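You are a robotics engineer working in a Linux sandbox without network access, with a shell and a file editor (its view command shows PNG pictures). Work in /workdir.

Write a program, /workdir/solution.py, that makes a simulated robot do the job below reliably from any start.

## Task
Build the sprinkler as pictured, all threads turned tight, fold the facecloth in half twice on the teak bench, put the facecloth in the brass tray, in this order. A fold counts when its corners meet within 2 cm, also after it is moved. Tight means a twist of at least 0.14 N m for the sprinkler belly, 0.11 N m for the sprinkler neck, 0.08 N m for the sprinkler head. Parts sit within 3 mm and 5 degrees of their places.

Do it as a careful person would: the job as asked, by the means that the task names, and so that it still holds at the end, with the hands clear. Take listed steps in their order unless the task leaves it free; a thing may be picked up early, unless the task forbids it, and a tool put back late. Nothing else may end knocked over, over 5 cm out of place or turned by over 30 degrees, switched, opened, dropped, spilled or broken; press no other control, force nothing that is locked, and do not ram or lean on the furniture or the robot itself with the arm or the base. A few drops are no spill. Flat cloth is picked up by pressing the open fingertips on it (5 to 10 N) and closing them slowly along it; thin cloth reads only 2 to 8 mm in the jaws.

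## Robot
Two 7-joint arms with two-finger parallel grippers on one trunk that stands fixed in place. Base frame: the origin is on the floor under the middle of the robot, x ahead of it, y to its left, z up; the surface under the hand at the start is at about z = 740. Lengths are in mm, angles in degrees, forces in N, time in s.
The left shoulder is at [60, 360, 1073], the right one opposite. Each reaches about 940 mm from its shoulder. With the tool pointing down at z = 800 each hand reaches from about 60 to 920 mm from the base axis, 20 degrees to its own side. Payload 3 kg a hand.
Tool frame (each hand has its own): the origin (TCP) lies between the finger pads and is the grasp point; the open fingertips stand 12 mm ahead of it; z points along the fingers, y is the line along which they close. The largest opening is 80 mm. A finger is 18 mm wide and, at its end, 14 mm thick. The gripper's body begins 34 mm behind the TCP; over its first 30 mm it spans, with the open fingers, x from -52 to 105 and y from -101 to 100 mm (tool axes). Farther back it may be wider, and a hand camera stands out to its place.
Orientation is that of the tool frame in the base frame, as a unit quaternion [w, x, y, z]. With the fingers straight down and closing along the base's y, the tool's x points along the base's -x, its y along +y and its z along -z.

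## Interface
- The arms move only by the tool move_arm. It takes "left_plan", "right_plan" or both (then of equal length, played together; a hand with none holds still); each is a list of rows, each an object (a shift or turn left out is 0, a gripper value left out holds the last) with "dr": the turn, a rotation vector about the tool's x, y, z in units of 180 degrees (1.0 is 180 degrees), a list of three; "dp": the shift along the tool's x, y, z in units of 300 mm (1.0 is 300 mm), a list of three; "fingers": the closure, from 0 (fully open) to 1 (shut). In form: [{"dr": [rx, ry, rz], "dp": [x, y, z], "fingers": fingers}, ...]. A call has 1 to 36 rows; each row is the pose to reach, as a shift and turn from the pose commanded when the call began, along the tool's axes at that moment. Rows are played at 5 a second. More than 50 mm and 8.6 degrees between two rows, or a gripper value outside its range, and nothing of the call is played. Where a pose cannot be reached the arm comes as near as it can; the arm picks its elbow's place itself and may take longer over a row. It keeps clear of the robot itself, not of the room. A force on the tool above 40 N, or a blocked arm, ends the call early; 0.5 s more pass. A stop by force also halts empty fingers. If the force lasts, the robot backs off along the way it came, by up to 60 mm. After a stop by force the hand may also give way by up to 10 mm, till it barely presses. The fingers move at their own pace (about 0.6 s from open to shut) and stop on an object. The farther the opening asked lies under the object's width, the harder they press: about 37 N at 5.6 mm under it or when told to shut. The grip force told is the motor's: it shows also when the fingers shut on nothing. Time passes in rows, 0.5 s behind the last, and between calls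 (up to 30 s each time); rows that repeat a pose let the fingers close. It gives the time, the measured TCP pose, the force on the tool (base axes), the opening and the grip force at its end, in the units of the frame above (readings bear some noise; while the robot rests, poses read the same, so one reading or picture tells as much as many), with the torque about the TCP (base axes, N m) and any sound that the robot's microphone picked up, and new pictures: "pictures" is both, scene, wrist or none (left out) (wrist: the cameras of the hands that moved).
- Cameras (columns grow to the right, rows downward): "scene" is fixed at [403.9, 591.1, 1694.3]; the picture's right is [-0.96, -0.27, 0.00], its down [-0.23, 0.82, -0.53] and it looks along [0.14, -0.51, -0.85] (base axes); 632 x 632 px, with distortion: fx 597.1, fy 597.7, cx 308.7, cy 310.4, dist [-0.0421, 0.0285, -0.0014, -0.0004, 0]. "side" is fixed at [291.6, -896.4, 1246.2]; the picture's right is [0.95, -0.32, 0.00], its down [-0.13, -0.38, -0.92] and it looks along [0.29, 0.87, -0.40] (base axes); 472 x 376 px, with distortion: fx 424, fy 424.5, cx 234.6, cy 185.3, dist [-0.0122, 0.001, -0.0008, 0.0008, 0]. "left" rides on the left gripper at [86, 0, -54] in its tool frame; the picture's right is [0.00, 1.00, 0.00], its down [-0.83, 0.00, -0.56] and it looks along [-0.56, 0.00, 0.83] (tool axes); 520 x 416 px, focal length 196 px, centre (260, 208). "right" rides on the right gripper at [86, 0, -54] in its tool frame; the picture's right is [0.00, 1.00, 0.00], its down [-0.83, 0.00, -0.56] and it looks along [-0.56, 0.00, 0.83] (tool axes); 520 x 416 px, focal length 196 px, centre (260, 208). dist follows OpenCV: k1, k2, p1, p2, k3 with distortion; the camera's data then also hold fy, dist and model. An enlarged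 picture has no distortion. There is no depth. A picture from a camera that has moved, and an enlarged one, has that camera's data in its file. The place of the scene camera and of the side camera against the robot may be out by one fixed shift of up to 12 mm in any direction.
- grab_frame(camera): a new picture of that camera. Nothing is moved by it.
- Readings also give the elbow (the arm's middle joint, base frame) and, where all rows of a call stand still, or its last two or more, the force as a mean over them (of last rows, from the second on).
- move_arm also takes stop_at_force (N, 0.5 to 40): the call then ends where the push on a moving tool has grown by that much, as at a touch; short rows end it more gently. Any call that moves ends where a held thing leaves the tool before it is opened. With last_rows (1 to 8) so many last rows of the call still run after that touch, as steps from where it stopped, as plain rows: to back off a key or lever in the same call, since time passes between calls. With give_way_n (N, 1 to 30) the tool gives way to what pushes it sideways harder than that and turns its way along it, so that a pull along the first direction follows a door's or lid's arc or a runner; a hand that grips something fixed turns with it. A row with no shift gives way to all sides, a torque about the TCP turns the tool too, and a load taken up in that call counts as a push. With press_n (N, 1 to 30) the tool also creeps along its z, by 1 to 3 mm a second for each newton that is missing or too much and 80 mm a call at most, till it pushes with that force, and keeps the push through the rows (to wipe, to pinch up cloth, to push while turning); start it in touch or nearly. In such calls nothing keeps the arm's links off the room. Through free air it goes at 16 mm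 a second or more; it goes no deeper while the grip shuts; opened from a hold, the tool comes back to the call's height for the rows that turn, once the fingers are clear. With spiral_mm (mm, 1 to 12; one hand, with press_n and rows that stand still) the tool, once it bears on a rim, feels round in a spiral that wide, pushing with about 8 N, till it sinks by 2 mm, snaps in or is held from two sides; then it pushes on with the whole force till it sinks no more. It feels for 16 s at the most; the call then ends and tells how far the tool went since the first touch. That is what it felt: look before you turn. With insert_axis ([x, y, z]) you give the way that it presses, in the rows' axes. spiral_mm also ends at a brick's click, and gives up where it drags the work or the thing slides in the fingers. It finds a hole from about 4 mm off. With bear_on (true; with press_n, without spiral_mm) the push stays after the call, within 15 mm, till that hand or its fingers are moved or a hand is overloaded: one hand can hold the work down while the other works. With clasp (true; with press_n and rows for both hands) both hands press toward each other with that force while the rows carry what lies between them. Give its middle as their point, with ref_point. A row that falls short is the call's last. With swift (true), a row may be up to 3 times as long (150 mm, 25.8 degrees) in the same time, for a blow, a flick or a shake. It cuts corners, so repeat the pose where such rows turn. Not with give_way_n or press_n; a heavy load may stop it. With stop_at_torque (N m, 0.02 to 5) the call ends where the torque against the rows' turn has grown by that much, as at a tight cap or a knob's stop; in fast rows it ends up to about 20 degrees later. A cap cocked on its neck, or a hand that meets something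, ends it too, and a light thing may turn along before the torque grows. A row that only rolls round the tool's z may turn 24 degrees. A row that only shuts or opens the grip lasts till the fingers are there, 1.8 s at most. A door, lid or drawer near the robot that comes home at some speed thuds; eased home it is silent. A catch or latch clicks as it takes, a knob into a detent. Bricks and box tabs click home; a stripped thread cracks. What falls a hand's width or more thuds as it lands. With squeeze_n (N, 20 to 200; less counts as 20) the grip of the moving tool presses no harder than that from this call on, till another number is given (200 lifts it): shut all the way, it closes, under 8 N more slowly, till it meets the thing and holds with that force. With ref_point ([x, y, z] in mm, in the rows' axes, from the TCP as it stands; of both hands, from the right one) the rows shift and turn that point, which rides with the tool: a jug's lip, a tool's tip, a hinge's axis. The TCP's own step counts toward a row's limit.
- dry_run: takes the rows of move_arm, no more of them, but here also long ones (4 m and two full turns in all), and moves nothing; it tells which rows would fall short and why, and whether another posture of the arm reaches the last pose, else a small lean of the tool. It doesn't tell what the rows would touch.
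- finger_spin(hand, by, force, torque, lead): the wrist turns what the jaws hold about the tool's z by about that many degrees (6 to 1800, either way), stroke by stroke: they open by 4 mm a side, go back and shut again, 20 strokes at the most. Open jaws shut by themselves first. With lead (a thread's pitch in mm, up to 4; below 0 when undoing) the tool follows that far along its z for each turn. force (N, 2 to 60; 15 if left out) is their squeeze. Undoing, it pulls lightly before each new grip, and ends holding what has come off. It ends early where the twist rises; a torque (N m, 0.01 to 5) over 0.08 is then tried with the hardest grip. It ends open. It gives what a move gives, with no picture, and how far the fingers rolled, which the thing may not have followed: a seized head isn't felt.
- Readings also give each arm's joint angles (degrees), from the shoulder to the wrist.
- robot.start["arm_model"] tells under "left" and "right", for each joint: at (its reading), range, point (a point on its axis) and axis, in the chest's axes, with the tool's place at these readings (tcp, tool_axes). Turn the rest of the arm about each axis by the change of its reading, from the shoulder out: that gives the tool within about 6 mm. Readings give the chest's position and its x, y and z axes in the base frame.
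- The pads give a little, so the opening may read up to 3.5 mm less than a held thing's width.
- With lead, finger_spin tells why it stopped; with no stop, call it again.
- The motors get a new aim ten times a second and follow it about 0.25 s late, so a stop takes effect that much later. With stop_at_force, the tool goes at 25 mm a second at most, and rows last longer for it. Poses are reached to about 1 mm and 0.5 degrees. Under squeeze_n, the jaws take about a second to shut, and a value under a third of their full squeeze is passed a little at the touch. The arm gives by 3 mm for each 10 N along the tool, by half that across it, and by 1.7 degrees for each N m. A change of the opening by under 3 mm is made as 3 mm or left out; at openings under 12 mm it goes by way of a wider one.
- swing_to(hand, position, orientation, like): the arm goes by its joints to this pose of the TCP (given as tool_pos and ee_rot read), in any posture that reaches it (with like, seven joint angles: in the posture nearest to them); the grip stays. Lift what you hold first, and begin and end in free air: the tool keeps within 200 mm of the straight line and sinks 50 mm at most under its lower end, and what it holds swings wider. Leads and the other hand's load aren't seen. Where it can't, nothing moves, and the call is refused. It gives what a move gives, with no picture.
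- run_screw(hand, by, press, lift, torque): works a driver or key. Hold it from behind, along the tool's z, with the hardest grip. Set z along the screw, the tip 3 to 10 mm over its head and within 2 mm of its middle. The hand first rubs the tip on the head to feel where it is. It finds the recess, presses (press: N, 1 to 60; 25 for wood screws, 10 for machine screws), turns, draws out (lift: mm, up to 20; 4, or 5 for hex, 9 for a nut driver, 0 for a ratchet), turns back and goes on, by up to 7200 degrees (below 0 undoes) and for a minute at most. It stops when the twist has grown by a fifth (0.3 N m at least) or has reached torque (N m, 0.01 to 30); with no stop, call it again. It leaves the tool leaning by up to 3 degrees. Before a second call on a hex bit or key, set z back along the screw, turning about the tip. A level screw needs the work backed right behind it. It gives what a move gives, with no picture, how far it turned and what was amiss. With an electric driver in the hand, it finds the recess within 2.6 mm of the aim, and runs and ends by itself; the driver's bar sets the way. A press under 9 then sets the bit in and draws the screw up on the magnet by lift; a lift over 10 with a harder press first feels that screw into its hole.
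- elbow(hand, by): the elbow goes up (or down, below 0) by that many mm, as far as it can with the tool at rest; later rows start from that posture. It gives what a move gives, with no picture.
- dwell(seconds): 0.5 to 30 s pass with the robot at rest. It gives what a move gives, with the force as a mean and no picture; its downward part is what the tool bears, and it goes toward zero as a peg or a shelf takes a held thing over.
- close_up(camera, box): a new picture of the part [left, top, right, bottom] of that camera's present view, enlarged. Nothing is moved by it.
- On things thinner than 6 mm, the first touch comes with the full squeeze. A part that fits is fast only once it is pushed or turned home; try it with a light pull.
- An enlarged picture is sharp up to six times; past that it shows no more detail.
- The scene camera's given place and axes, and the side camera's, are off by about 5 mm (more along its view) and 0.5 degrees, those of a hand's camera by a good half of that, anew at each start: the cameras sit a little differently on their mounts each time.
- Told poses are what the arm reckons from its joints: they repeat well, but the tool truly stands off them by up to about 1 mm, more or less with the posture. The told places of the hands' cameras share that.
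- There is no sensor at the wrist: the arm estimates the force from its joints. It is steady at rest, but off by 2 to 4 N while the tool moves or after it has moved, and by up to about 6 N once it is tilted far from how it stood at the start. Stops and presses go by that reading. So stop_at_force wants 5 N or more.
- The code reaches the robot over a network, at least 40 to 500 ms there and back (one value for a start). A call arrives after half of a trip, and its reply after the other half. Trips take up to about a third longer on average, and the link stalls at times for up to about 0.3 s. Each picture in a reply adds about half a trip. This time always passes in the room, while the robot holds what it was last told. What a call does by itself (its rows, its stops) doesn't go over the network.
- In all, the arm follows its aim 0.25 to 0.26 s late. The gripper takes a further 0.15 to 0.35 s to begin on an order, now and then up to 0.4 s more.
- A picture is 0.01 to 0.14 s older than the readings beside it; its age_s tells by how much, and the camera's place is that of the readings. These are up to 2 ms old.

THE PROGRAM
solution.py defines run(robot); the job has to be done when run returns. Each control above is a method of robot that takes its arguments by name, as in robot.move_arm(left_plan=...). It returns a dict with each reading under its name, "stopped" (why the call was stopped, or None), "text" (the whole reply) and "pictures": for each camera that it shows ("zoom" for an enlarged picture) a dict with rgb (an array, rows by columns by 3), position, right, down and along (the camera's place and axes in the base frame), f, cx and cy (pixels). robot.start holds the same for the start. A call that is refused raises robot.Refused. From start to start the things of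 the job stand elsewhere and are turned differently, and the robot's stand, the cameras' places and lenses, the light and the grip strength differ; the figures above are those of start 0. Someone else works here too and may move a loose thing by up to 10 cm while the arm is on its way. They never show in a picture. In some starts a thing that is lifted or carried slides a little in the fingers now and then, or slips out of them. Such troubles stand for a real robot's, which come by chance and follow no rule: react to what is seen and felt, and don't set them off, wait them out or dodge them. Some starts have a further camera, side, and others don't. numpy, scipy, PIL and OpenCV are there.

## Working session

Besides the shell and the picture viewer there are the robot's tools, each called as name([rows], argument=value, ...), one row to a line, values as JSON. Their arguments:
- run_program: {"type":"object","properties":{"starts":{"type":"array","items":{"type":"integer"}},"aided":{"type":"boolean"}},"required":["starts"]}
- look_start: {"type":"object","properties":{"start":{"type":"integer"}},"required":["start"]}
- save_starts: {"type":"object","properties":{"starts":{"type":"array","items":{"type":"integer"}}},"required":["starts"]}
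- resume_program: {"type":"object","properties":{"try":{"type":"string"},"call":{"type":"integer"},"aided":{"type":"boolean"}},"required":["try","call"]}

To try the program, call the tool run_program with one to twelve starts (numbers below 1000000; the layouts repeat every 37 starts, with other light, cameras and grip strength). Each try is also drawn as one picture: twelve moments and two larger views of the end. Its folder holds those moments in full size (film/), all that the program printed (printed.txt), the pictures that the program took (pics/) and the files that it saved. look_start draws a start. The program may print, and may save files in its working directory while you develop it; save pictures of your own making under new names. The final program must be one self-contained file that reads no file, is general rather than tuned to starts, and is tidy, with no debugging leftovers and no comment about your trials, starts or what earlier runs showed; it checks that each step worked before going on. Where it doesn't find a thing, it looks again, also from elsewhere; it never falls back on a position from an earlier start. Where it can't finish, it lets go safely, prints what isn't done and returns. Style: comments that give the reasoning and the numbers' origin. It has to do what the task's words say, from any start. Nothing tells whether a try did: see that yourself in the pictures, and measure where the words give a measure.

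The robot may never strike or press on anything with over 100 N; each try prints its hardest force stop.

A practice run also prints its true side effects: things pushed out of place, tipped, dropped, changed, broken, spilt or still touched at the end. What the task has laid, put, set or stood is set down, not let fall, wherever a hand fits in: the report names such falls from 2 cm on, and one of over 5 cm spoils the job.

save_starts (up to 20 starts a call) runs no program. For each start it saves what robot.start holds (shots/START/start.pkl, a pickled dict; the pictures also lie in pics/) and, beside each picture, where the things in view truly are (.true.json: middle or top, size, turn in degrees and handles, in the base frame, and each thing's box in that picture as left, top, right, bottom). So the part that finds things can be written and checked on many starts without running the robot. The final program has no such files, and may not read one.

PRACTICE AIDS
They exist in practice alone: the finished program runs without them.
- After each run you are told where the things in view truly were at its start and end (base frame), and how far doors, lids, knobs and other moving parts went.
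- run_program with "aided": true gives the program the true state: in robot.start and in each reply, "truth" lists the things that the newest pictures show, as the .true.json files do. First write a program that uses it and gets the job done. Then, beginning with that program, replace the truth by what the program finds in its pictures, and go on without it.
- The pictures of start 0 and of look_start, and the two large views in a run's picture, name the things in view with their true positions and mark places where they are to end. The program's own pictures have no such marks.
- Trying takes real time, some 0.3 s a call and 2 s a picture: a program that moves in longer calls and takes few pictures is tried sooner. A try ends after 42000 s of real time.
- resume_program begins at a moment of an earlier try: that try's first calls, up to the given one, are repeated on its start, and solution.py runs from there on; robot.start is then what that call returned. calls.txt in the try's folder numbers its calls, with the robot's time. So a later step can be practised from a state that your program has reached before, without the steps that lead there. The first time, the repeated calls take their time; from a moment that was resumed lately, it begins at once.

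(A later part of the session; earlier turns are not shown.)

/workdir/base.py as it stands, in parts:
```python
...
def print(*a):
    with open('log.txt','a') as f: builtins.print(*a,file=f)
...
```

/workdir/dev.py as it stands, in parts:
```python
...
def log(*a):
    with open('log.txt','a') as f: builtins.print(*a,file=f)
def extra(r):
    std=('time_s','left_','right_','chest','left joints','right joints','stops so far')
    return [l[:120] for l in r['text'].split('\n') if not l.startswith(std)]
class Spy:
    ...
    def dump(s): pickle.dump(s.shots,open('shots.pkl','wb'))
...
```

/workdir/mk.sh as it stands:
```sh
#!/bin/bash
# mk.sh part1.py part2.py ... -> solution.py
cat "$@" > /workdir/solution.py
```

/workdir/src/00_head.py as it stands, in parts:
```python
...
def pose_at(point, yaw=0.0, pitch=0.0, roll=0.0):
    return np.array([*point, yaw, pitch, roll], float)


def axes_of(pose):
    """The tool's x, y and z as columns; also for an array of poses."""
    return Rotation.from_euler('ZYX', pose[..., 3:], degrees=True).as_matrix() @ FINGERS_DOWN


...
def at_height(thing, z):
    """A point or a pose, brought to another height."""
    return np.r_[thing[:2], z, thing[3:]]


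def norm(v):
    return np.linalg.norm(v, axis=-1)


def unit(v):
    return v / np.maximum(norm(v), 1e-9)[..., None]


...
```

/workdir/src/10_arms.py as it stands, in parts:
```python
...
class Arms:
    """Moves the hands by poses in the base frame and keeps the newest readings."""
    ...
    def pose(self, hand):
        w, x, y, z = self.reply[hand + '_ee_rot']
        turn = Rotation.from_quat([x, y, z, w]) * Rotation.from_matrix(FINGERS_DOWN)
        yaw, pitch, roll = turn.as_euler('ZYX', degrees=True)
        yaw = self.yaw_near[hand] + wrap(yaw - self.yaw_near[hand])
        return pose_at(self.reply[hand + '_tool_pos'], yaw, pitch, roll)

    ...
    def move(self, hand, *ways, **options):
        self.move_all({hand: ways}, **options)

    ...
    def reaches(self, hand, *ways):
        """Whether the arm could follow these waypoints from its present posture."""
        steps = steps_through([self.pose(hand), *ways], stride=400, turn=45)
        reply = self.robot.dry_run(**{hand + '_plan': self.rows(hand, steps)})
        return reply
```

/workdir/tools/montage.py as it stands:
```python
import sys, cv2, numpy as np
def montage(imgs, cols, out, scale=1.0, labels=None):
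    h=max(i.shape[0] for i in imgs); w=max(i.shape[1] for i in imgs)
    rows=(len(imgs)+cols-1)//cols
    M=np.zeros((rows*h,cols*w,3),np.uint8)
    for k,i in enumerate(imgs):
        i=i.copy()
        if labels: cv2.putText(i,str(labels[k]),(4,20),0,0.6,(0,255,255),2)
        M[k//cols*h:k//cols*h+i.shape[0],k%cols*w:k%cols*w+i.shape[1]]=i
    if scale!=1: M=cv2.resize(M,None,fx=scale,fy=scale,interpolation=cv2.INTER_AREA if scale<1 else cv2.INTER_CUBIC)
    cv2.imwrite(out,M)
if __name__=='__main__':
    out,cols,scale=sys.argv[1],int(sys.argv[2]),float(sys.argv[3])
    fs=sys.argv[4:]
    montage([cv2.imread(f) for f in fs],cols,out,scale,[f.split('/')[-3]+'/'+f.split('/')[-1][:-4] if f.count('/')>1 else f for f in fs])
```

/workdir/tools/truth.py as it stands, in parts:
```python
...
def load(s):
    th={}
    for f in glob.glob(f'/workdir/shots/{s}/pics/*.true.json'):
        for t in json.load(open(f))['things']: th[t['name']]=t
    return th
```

```bash
cd /workdir; cat runs/020_start74/log.txt; grep -c '!' runs/020*/log.txt; du -sh runs/020_start74; df -h . | tail -1
```

```text
   ! 1.2 ['head pan, tilt: [-1.4, 47.1]']
   ! 3.0 ['head pan, tilt: [-1.4, 47.1]']
   ! 6.4 ['head pan, tilt: [-1.4, 47.1]']
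   ! 10.6 ['head pan, tilt: [-1.4, 47.1]']
   ! 13.9 ['head pan, tilt: [-1.4, 47.1]']
   ! 17.3 ['head pan, tilt: [-1.4, 47.1]']
   ! 20.8 ['head pan, tilt: [-1.4, 47.1]']
   ! 26.0 ['head pan, tilt: [-1.4, 47.1]']
   ! 27.2 ['head pan, tilt: [-1.4, 47.1]']
   ! 28.5 ['head pan, tilt: [-1.4, 47.1]']
   ! 30.3 ['head pan, tilt: [-1.4, 47.1]']
   ! 31.8 ['head pan, tilt: [-1.4, 47.1]']
   ! 33.8 ['head pan, tilt: [-1.4, 47.1]']
   ! 36.3 ['head pan, tilt: [-1.4, 47.1]']
   ! 38.5 ['head pan, tilt: [-1.4, 47.1]']
   ! 41.7 ['head pan, tilt: [-1.4, 47.1]']
   ! 44.0 ['head pan, tilt: [-1.4, 47.1]']
   ! 45.6 ['head pan, tilt: [-1.4, 47.1]']
   ! 47.6 ['head pan, tilt: [-1.4, 47.1]']
   ! 49.6 ['head pan, tilt: [-1.4, 47.1]']
   ! 51.9 ['head pan, tilt: [-1.4, 47.1]']
   ! 54.4 ['head pan, tilt: [-1.4, 47.1]']
   ! 56.3 ['head pan, tilt: [-1.4, 47.1]']
   ! 58.6 ['head pan, tilt: [-1.4, 47.1]']
{'stopped': None, 'text': 'every row is in reach', 'every row is in reach': '', 'truth': [{'name': 'sprinkler foot', 'centre': [561.0, 246.0, 769.0], 'size': [72.0, 72.0, 38.0], 'yaw': -93.0, 'tilt': 0, 'foot_top_z': [750.0, 788.0]}, {'name': 'sieve thimble', 'centre': [386.0, 296.0, 752.0], 'size': [20.0, 20.0, 24.0], 'yaw': -10.0, 'tilt': 0, 'foot_top_z': [740.0, 764.0]}, {'name': 'petal collar', 'centre': [432.0, 211.0, 755.0], 'size': [29.0, 29.0, 10.0], 'yaw': 95.0, 'tilt': 0, 'foot_top_z': [750.0, 760.0]}, {'name': 'sprinkler belly', 'centre': [661.0, 228.0, 776.0], 'size': [57.0, 57.0, 72.0], 'yaw': -63.0, 'tilt': 99, 'foot_top_z': [732.0, 819.0]}, {'name': 'sprinkler neck', 'centre': [553.0, 377.0, 804.0], 'size': [31.0, 31.0, 108.0], 'yaw': -93.0, 'tilt': 0, 'foot_top_z': [750.0, 858.0]}, {'name': 'sprinkler head', 'centre': [491.0, 414.0, 763.0], 'size': [26.0, 26.0, 26.0], 'yaw':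 14.0, 'tilt': 0, 'foot_top_z': [750.0, 776.0]}, {'name': 'facecloth', 'centre': [634.0, -340.0, 760.0], 'corners': [[515.0, -354.0, 746.0], [699.0, -423.0, 761.0], [755.0, -381.0, 755.0], [580.0, -236.0, 763.0]], 'top_z': 799.0, 'own_corners': [[616.0, -240.0, 772.0], [704.0, -246.0, 743.0], [710.0, -295.0, 743.0], [515.0, -354.0, 746.0]], 'lies_open': 0.29}, {'name': 'teak bench', 'top': [733.0, 178.0, 740.0], 'size': [1295.0, 780.0], 'yaw': -90.0}, {'name': 'towel tray', 'top': [544.0, -3.0, 744.0], 'size': [204.0, 274.0], 'yaw': -78.0}, {'name': 'sprinkler board', 'centre': [544.0, 309.0, 745.0], 'size': [220.0, 300.0, 10.0], 'yaw': -93.0, 'tilt': 0, 'foot_top_z': [740.0, 750.0]}, {'name': 'brass tray', 'centre': [544.0, -3.0, 749.0], 'size': [210.0, 280.0, 18.0], 'yaw': -78.0, 'tilt': 0, 'foot_top_z': [740.0, 758.0]}, {'name': 'sprinkler leaflet', 'centre': [873.0, 217.0, 873.0], 'size': [420.0, 193.0, 265.0], 'yaw': -99.0, 'tilt': 0, 'foot_top_z': [740.0, 1005.0]}], 'pictures': {}}
{'stopped': None, 'text': 'every row is in reach', 'every row is in reach': '', 'truth': [{'name': 'sprinkler foot', 'centre': [561.0, 246.0, 769.0], 'size': [72.0, 72.0, 38.0], 'yaw': -93.0, 'tilt': 0, 'foot_top_z': [750.0, 788.0]}, {'name': 'sieve thimble', 'centre': [386.0, 296.0, 752.0], 'size': [20.0, 20.0, 24.0], 'yaw': -10.0, 'tilt': 0, 'foot_top_z': [740.0, 764.0]}, {'name': 'petal collar', 'centre': [432.0, 211.0, 755.0], 'size': [29.0, 29.0, 10.0], 'yaw': 95.0, 'tilt': 0, 'foot_top_z': [750.0, 760.0]}, {'name': 'sprinkler belly', 'centre': [661.0, 228.0, 776.0], 'size': [57.0, 57.0, 72.0], 'yaw': -63.0, 'tilt': 99, 'foot_top_z': [732.0, 819.0]}, {'name': 'sprinkler neck', 'centre': [553.0, 377.0, 804.0], 'size': [31.0, 31.0, 108.0], 'yaw': -93.0, 'tilt': 0, 'foot_top_z': [750.0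, 858.0]}, {'name': 'sprinkler head', 'centre': [491.0, 414.0, 763.0], 'size': [26.0, 26.0, 26.0], 'yaw': 14.0, 'tilt': 0, 'foot_top_z': [750.0, 776.0]}, {'name': 'facecloth', 'centre': [634.0, -340.0, 760.0], 'corners': [[515.0, -354.0, 746.0], [699.0, -423.0, 761.0], [755.0, -381.0, 755.0], [580.0, -236.0, 763.0]], 'top_z': 799.0, 'own_corners': [[616.0, -240.0, 772.0], [704.0, -246.0, 743.0], [710.0, -295.0, 743.0], [515.0, -354.0, 746.0]], 'lies_open': 0.29}, {'name': 'teak bench', 'top': [733.0, 178.0, 740.0], 'size': [1295.0, 780.0], 'yaw': -90.0}, {'name': 'towel tray', 'top': [544.0, -3.0, 744.0], 'size': [204.0, 274.0], 'yaw': -78.0}, {'name': 'sprinkler board', 'centre': [544.0, 309.0, 745.0], 'size': [220.0, 300.0, 10.0], 'yaw': -93.0, 'tilt': 0, 'foot_top_z': [740.0, 750.0]}, {'name': 'brass tray', 'centre': [544.0, -3.0, 749.0], 'size': [210.0, 280.0, 18.0], 'yaw': -78.0, 'tilt': 0, 'foot_top_z': [740.0, 758.0]}, {'name': 'sprinkler leaflet', 'centre': [873.0, 217.0, 873.0], 'size': [420.0, 193.0, 265.0], 'yaw': -99.0, 'tilt': 0, 'foot_top_z': [740.0, 1005.0]}], 'pictures': {}}
runs/020_start109/log.txt:1
runs/020_start74/log.txt:24
runs/020_start75/log.txt:0
runs/020_start77/log.txt:0
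runs/020_start78/log.txt:0
runs/020_start80/log.txt:1
runs/020_start82/log.txt:1
runs/020_start85/log.txt:1
runs/020_start86/log.txt:1
runs/020_start87/log.txt:1
runs/020_start89/log.txt:16
runs/020_start90/log.txt:1
22M	runs/020_start74
/dev/vda        252G  2.1G   80G   3% /
```

```bash
cd /workdir; sed -i "s/'stops so far')/'stops so far','head pan')/; s/l\[:120\]/l[:200]/" dev.py; grep '!' runs/020*/log.txt | grep -v "\['head pan, tilt: [^']*'\]$" | cut -c1-260; python3 - <<'E'
import pickle
s=pickle.load(open('shots/0/start.pkl','rb'))
m=s['arm_model']['left']
for k,v in m.items(): print(k,v)
print([k for k in s])
E
```

```text
runs/020_start109/log.txt:   ! 40.5 ['left hand out of reach, approached as far as the arm can: row 1 (row 1: joint 2, 4 at its end (1 is at the shoulder); sh']
runs/020_start80/log.txt:   ! 49.2 ['left hand out of reach, approached as far as the arm can: row 2 (row 2: joint 2, 4 at its end (1 is at the shoulder); sh']
runs/020_start82/log.txt:   ! 37.8 ['left hand out of reach, approached as far as the arm can: row 5 (row 5: joint 4 at its end (1 is at the shoulder); short']
runs/020_start85/log.txt:   ! 53.1 ['left hand out of reach, approached as far as the arm can: row 5 (row 5: joint 4 at its end (1 is at the shoulder); short']
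runs/020_start86/log.txt:   ! 41.2 ['left hand out of reach, approached as far as the arm can: row 2 (row 2: joint 2, 4 at its end (1 is at the shoulder); sh']
runs/020_start87/log.txt:   ! 62.1 ['left hand out of reach, approached as far as the arm can: row 1 (row 1: joint 2, 4 at its end (1 is at the shoulder); sh']
runs/020_start89/log.txt:   ! 46.8 ['left hand out of reach, approached as far as the arm can: row 5 (row 5: joint 2, 4 at its end (1 is at the shoulder); sh', 'head pan, tilt: [-3.2, 44.1]']
runs/020_start90/log.txt:   ! 41.5 ['left hand out of reach, approached as far as the arm can: row 1 (row 1: joint 2, 4 at its end (1 is at the shoulder); sh']
at [8.34, -5.96, 6.63, 135.16, 0.88, 50.76, 14.37]
range [[-164.0, 164.0], [-99.0, 99.0], [-164.0, 164.0], [6.0, 174.0], [-164.0, 164.0], [-33.0, 179.0], [-209.0, 119.0]]
point [[60.0, 360.0, 0.0], [60.0, 360.0, 0.0], [27.5, 364.8, 314.3], [106.8, 343.5, 322.8], [445.2, 255.5, 143.8], [445.2, 255.5, 143.8], [530.4, 233.7, 36.8]]
axis [[0.0, 0.0, -1.0], [0.145, 0.9894, 0.0], [0.1027, -0.0151, -0.9946], [0.2576, 0.9662, 0.012], [-0.7504, 0.1922, 0.6325], [0.2482, 0.9687, 0.0], [-0.0001, 0.0, 1.0]]
slides [False, False, False, False, False, False, False]
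tcp [530.4, 233.7, -63.2]
tool_axes [[-1.0, 0.0, -0.0001], [0.0, 1.0, 0.0], [0.0001, 0.0, -1.0]]
['stopped', 'text', 'time_s', 'left_tool_pos', 'left_ee_rot', 'left_contact_force', 'left_ft_torque', 'left_grip_width', 'left_finger_force', 'left_joint angles', 'left_elbow', 'right_tool_pos', 'right_ee_rot', 'right_contact_force', 'right_ft_torque', 'right_grip_width', 'right_finger_force', 'right_joint angles', 'right_elbow', 'chest position', 'chest axes', 'pictures', 'arm_model']
```

```bash
cd /workdir; cat >> dev.py <<'E'
def guarded(f):
    def run(robot):
        R=Spy(robot)
        try: f(R)
        except Exception:
            import traceback; log(traceback.format_exc())
        finally: R.dump()
    return run
E
cat > e3.py <<'E'
@guarded
def run(R):
    A=Arms(R); h='left'
    p=A.pose(h); A.move(h,at_height(p,max(p[2],1060)),pose_at([480,280,1000],0,0))
    rng=np.random.default_rng(int(p[0]*10)); out=[]
    for k in range(330):
        q=np.array([rng.uniform(230,720),rng.uniform(50,520),rng.choice([765,820,900,1000]),rng.uniform(-260,130),rng.choice([0,rng.uniform(-40,58),rng.uniform(-40,58)]),0])
        mid=(A.pose(h)+q)/2
        r=A.reaches(h,at_height(q,max(q[2],880)),q); out.append((q,r['text']))
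    pickle.dump(out,open('dry.pkl','wb'))
E
./mk.sh src/*.py dev.py e3.py
```

```text
(no output)
```

run_program(starts=[74,75,77], aided=true)

```text
start 74: the program ran to its end; ended at 58 s after 331 calls; force stops 0; side effects: none; picture: runs/021_start74/film.png
truly, at the start (base frame, mm): sprinkler foot middle [561.0, 246.0, 769.0], turned -93.0 degrees; sieve thimble middle [386.0, 296.0, 752.0], turned -10.0 degrees; petal collar middle [432.0, 211.0, 755.0], turned 95.0 degrees; sprinkler belly middle [661.0, 228.0, 776.0], turned -63.0 degrees; sprinkler neck middle [553.0, 377.0, 804.0], turned -93.0 degrees; sprinkler head middle [491.0, 414.0, 763.0], turned 14.0 degrees; facecloth middle [634.0, -340.0, 760.0], its own corners [[616.0, -240.0, 772.0], [704.0, -246.0, 743.0], [710.0, -295.0, 743.0], [515.0, -354.0, 746.0]], 29% lying open; teak bench top [733.0, 178.0, 740.0], turned -90.0 degrees; towel tray top [544.0, -3.0, 744.0], turned -78.0 degrees; sprinkler board middle [544.0, 309.0, 745.0], turned -93.0 degrees; brass tray middle [544.0, -3.0, 749.0], turned -78.0 degrees; sprinkler leaflet middle [873.0, 217.0, 873.0], turned -99.0 degrees
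truly, at the end (base frame, mm): sprinkler foot middle [561.0, 246.0, 769.0], turned -93.0 degrees; sieve thimble middle [386.0, 296.0, 752.0], turned -10.0 degrees; petal collar middle [432.0, 211.0, 755.0], turned 95.0 degrees; sprinkler belly middle [661.0, 228.0, 776.0], turned -63.0 degrees; sprinkler neck middle [553.0, 377.0, 804.0], turned -93.0 degrees; sprinkler head middle [491.0, 414.0, 763.0], turned 14.0 degrees; facecloth middle [634.0, -340.0, 760.0], its own corners [[616.0, -240.0, 772.0], [704.0, -246.0, 743.0], [710.0, -295.0, 743.0], [515.0, -354.0, 746.0]], 29% lying open; teak bench top [733.0, 178.0, 740.0], turned -90.0 degrees; towel tray top [544.0, -3.0, 744.0], turned -78.0 degrees; sprinkler board middle [544.0, 309.0, 745.0], turned -93.0 degrees; brass tray middle [544.0, -3.0, 749.0], turned -78.0 degrees; sprinkler leaflet middle [873.0, 217.0, 873.0], turned -99.0 degrees

start 75: the program ran to its end; ended at 109 s after 331 calls; force stops 0; side effects: none; picture: runs/021_start75/film.png
truly, at the start (base frame, mm): sprinkler foot middle [551.0, 244.0, 769.0], turned -90.0 degrees; sieve thimble middle [470.0, 436.0, 749.0], turned -124.0 degrees; petal collar middle [454.0, 320.0, 755.0], turned 81.0 degrees; sprinkler belly middle [651.0, 331.0, 776.0], turned -99.0 degrees; sprinkler neck middle [541.0, 331.0, 761.0], turned -41.0 degrees; sprinkler head middle [443.0, 373.0, 763.0], turned 63.0 degrees; facecloth middle [607.0, -326.0, 760.0], its own corners [[594.0, -218.0, 769.0], [684.0, -247.0, 743.0], [668.0, -283.0, 749.0], [483.0, -332.0, 747.0]], 28% lying open; teak bench top [733.0, 178.0, 740.0], turned -90.0 degrees; towel tray top [532.0, 71.0, 744.0], turned -89.0 degrees; sprinkler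 board middle [531.0, 306.0, 745.0], turned -90.0 degrees; brass tray middle [532.0, 71.0, 749.0], turned -89.0 degrees
truly, at the end (base frame, mm): sprinkler foot middle [551.0, 244.0, 769.0], turned -90.0 degrees; sieve thimble middle [470.0, 436.0, 749.0], turned -124.0 degrees; petal collar middle [454.0, 320.0, 755.0], turned 81.0 degrees; sprinkler belly middle [651.0, 331.0, 776.0], turned -99.0 degrees; sprinkler neck middle [541.0, 331.0, 761.0], turned -41.0 degrees; sprinkler head middle [443.0, 373.0, 763.0], turned 63.0 degrees; facecloth middle [607.0, -326.0, 760.0], its own corners [[594.0, -218.0, 769.0], [684.0, -247.0, 743.0], [668.0, -283.0, 749.0], [483.0, -332.0, 747.0]], 28% lying open; teak bench top [733.0, 178.0, 740.0], turned -90.0 degrees; towel tray top [532.0, 71.0, 744.0], turned -89.0 degrees; sprinkler board middle [531.0, 306.0, 745.0], turned -90.0 degrees; brass tray middle [532.0, 71.0, 749.0], turned -89.0 degrees; sprinkler leaflet middle [878.0, 156.0, 873.0], turned -99.0 degrees

start 77: the program ran to its end; ended at 18 s after 331 calls; force stops 0; side effects: none; picture: runs/021_start77/film.png
truly, at the start (base frame, mm): sprinkler foot middle [574.0, 222.0, 769.0], turned 83.0 degrees; sieve thimble middle [436.0, 353.0, 762.0], turned -24.0 degrees; petal collar middle [395.0, 175.0, 751.0], turned -55.0 degrees; sprinkler belly middle [660.0, 301.0, 776.0], turned -102.0 degrees; sprinkler neck middle [514.0, 320.0, 761.0], turned -154.0 degrees; sprinkler head middle [405.0, 266.0, 763.0], turned -143.0 degrees; facecloth middle [720.0, -393.0, 761.0], its own corners [[650.0, -307.0, 765.0], [737.0, -280.0, 743.0], [749.0, -327.0, 748.0], [624.0, -464.0, 745.0]], 27% lying open; teak bench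 top [733.0, 128.0, 740.0], turned -90.0 degrees; towel tray top [544.0, -35.0, 744.0], turned -72.0 degrees; sprinkler board middle [550.0, 270.0, 745.0], turned -89.0 degrees; brass tray middle [544.0, -35.0, 749.0], turned -72.0 degrees; sprinkler leaflet middle [862.0, 198.0, 873.0], turned -86.0 degrees
truly, at the end (base frame, mm): sprinkler foot middle [574.0, 222.0, 769.0], turned 83.0 degrees; sieve thimble middle [436.0, 353.0, 762.0], turned -24.0 degrees; petal collar middle [395.0, 175.0, 751.0], turned -55.0 degrees; sprinkler belly middle [660.0, 301.0, 776.0], turned -102.0 degrees; sprinkler neck middle [514.0, 320.0, 761.0], turned -154.0 degrees; sprinkler head middle [405.0, 266.0, 763.0], turned -143.0 degrees; facecloth middle [720.0, -393.0, 761.0], its own corners [[650.0, -307.0, 765.0], [737.0, -280.0, 743.0], [749.0, -327.0, 748.0], [624.0, -464.0, 745.0]], 27% lying open; teak bench top [733.0, 128.0, 740.0], turned -90.0 degrees; towel tray top [544.0, -35.0, 744.0], turned -72.0 degrees; sprinkler board middle [550.0, 270.0, 745.0], turned -89.0 degrees; brass tray middle [544.0, -35.0, 749.0], turned -72.0 degrees; sprinkler leaflet middle [862.0, 198.0, 873.0], turned -86.0 degrees
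```

```bash
cd /workdir; cat runs/021*/log.txt | head; python3 - <<'E'
import pickle,glob,re,collections,numpy as np
D=sum([pickle.load(open(f,'rb')) for f in glob.glob('runs/021*/dry.pkl')],[])
print(len(D),sum('every row' in t for q,t in D))
for q,t in [d for d in D if 'every row' not in d[1]][:4]: print(q.round(),t[:400])
import matplotlib
E
```

```text
990 826
[ 313.  108.  820. -230.    6.    0.] left hand would fall short: row 5, 6, 7 (row 5: joint 7 at its end (1 is at the shoulder); short by 5.0 mm and 35.0 degrees; another posture of the arm reaches the last pose)
[ 603.  100.  820. -243.   15.    0.] left hand would fall short: row 5, 6 (row 5: joint 7 at its end (1 is at the shoulder); short by 2.0 mm and 13.0 degrees; another posture of the arm reaches the last pose)
[271. 473. 900.  84.   0.   0.] left hand would fall short: row 2, 3 (row 2: joint 2, 4 at its end (1 is at the shoulder); short by 36.0 mm and 9.0 degrees; another posture of the arm reaches the last pose)
[ 636.  137.  820. -206.  -29.    0.] left hand would fall short: row 5, 6 (row 5: joint 2, 7 at its end (1 is at the shoulder); short by 4.0 mm and 21.0 degrees; another posture of the arm reaches the last pose)cat: 'runs/021*/log.txt': No such file or directory
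Traceback (most recent call last):
  File "<stdin>", line 5, in <module>
ModuleNotFoundError: No module named 'matplotlib'
```

```bash
cd /workdir; cat > tools/env.py <<'E'
import glob
for _f in sorted(glob.glob('/workdir/src/*.py')): exec(compile(open(_f).read(),_f,'exec'))
E
cat > /tmp/a.py <<'E'
exec(open('/workdir/tools/env.py').read())
import pickle,glob,re
D=sum([pickle.load(open(f,'rb')) for f in glob.glob('/workdir/runs/021*/dry.pkl')],[])
Q=np.array([q for q,t in D]); ok=np.array(['every row' in t for q,t in D])
J=[(re.search(r'joint ([\d, ]+) at',t).group(1) if 'joint' in t else t[40:80]) if not o else '' for (q,t),o in zip(D,ok)]
S=np.array([60,360,1073.]); Ax=axes_of(Q); W=Q[:,:3]-207*Ax[:,:,2]; d=W-S
dist=norm(d); az=np.degrees(np.arctan2(d[:,1],d[:,0])); wind=Q[:,3]-az
ang=np.degrees(np.arccos((unit(d)*Ax[:,:,2]).sum(1)))  # angle between tool z and shoulder->wrist
im=np.full((620,1500,3),255,np.uint8)
col=lambda j:(0,170,0) if j=='' else (255,0,0) if '7' in j else (0,0,255) if '4' in j else (0,160,255) if '6' in j else (0,0,0)
for k in range(len(Q)):
    c=col(J[k])
    if dist[k]>330: cv2.circle(im,(int(400+wind[k]*1.4),int(ang[k]*4)),2 if ok[k] else 4,c,-1)
    if -170<wind[k]<100: cv2.circle(im,(int(700+dist[k]),int(ang[k]*4)),2 if ok[k] else 4,c,-1)
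for w in range(-250,200,50): cv2.putText(im,str(w),(int(400+w*1.4)-10,612),0,.4,0,1); cv2.line(im,(int(400+w*1.4),590),(int(400+w*1.4),600),0)
for w in range(100,800,50): cv2.putText(im,str(w),(700+w-10,612),0,.4,0,1); cv2.line(im,(700+w,590),(700+w,600),0)
for a in range(20,160,20): cv2.putText(im,str(a),(0,a*4),0,.4,0,1)
cv2.imwrite('/workdir/v/a.png',im)
import collections; print(collections.Counter(J))
E
python3 /tmp/a.py
```

```text
Counter({'': 826, '2, 7': 46, '7': 37, '2, 4': 31, '4': 25, "w 5: the arm would meet the robot's body": 5, "(row 4: the arm would meet the robot's b": 5, "w 3: the arm would meet the robot's body": 4, " 7 (row 4: the arm would meet the robot'": 2, ": the arm would meet the robot's body; s": 2, "w 4: the arm would meet the robot's body": 2, '4, 7': 2, "w 6: the arm would meet the robot's body": 1, " 6 (row 3: the arm would meet the robot'": 1, "(row 5: the arm would meet the robot's b": 1})
```

View /workdir/v/a.png

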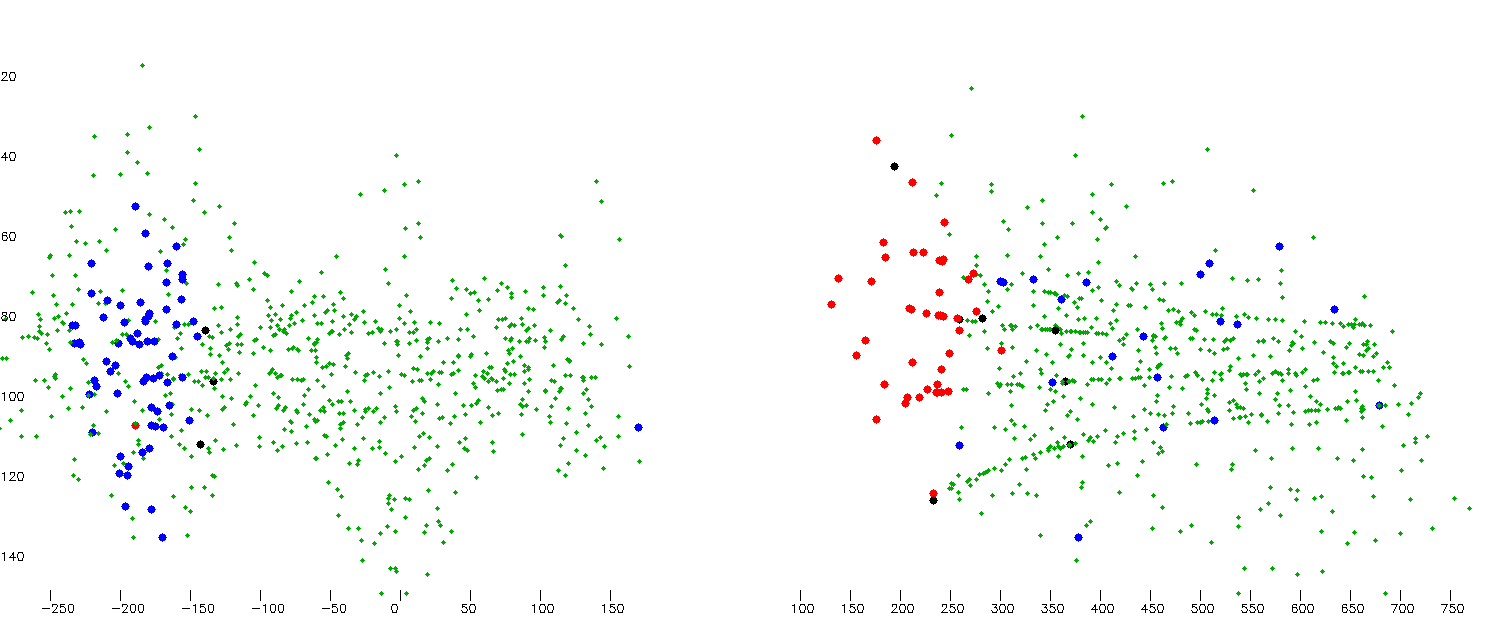

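```bash
cd /workdir; ls runs/020_start85/pics | grep png | tr '\n' ' '; python3 tools/montage.py v/a.png 4 0.9 $(for s in 74 85 80 109; do ls runs/020_start$s/pics/00[2-4]_left.png | head -2; done) $(ls runs/020_start85/pics/*zoom.png | head -8)
```

```text
000_left.png 000_right.png 000_scene.png 000_side.png 002_left.png 004_left.png 005_zoom.png 007_zoom.png 008_zoom.png 009_zoom.png 011_left.png 012_zoom.png 014_zoom.png 015_zoom.png 016_zoom.png 019_zoom.png 021_zoom.png 024_zoom.png 026_zoom.png 031_zoom.png 034_zoom.png 036_zoom.png 038_zoom.png 041_zoom.png 043_zoom.png 
```

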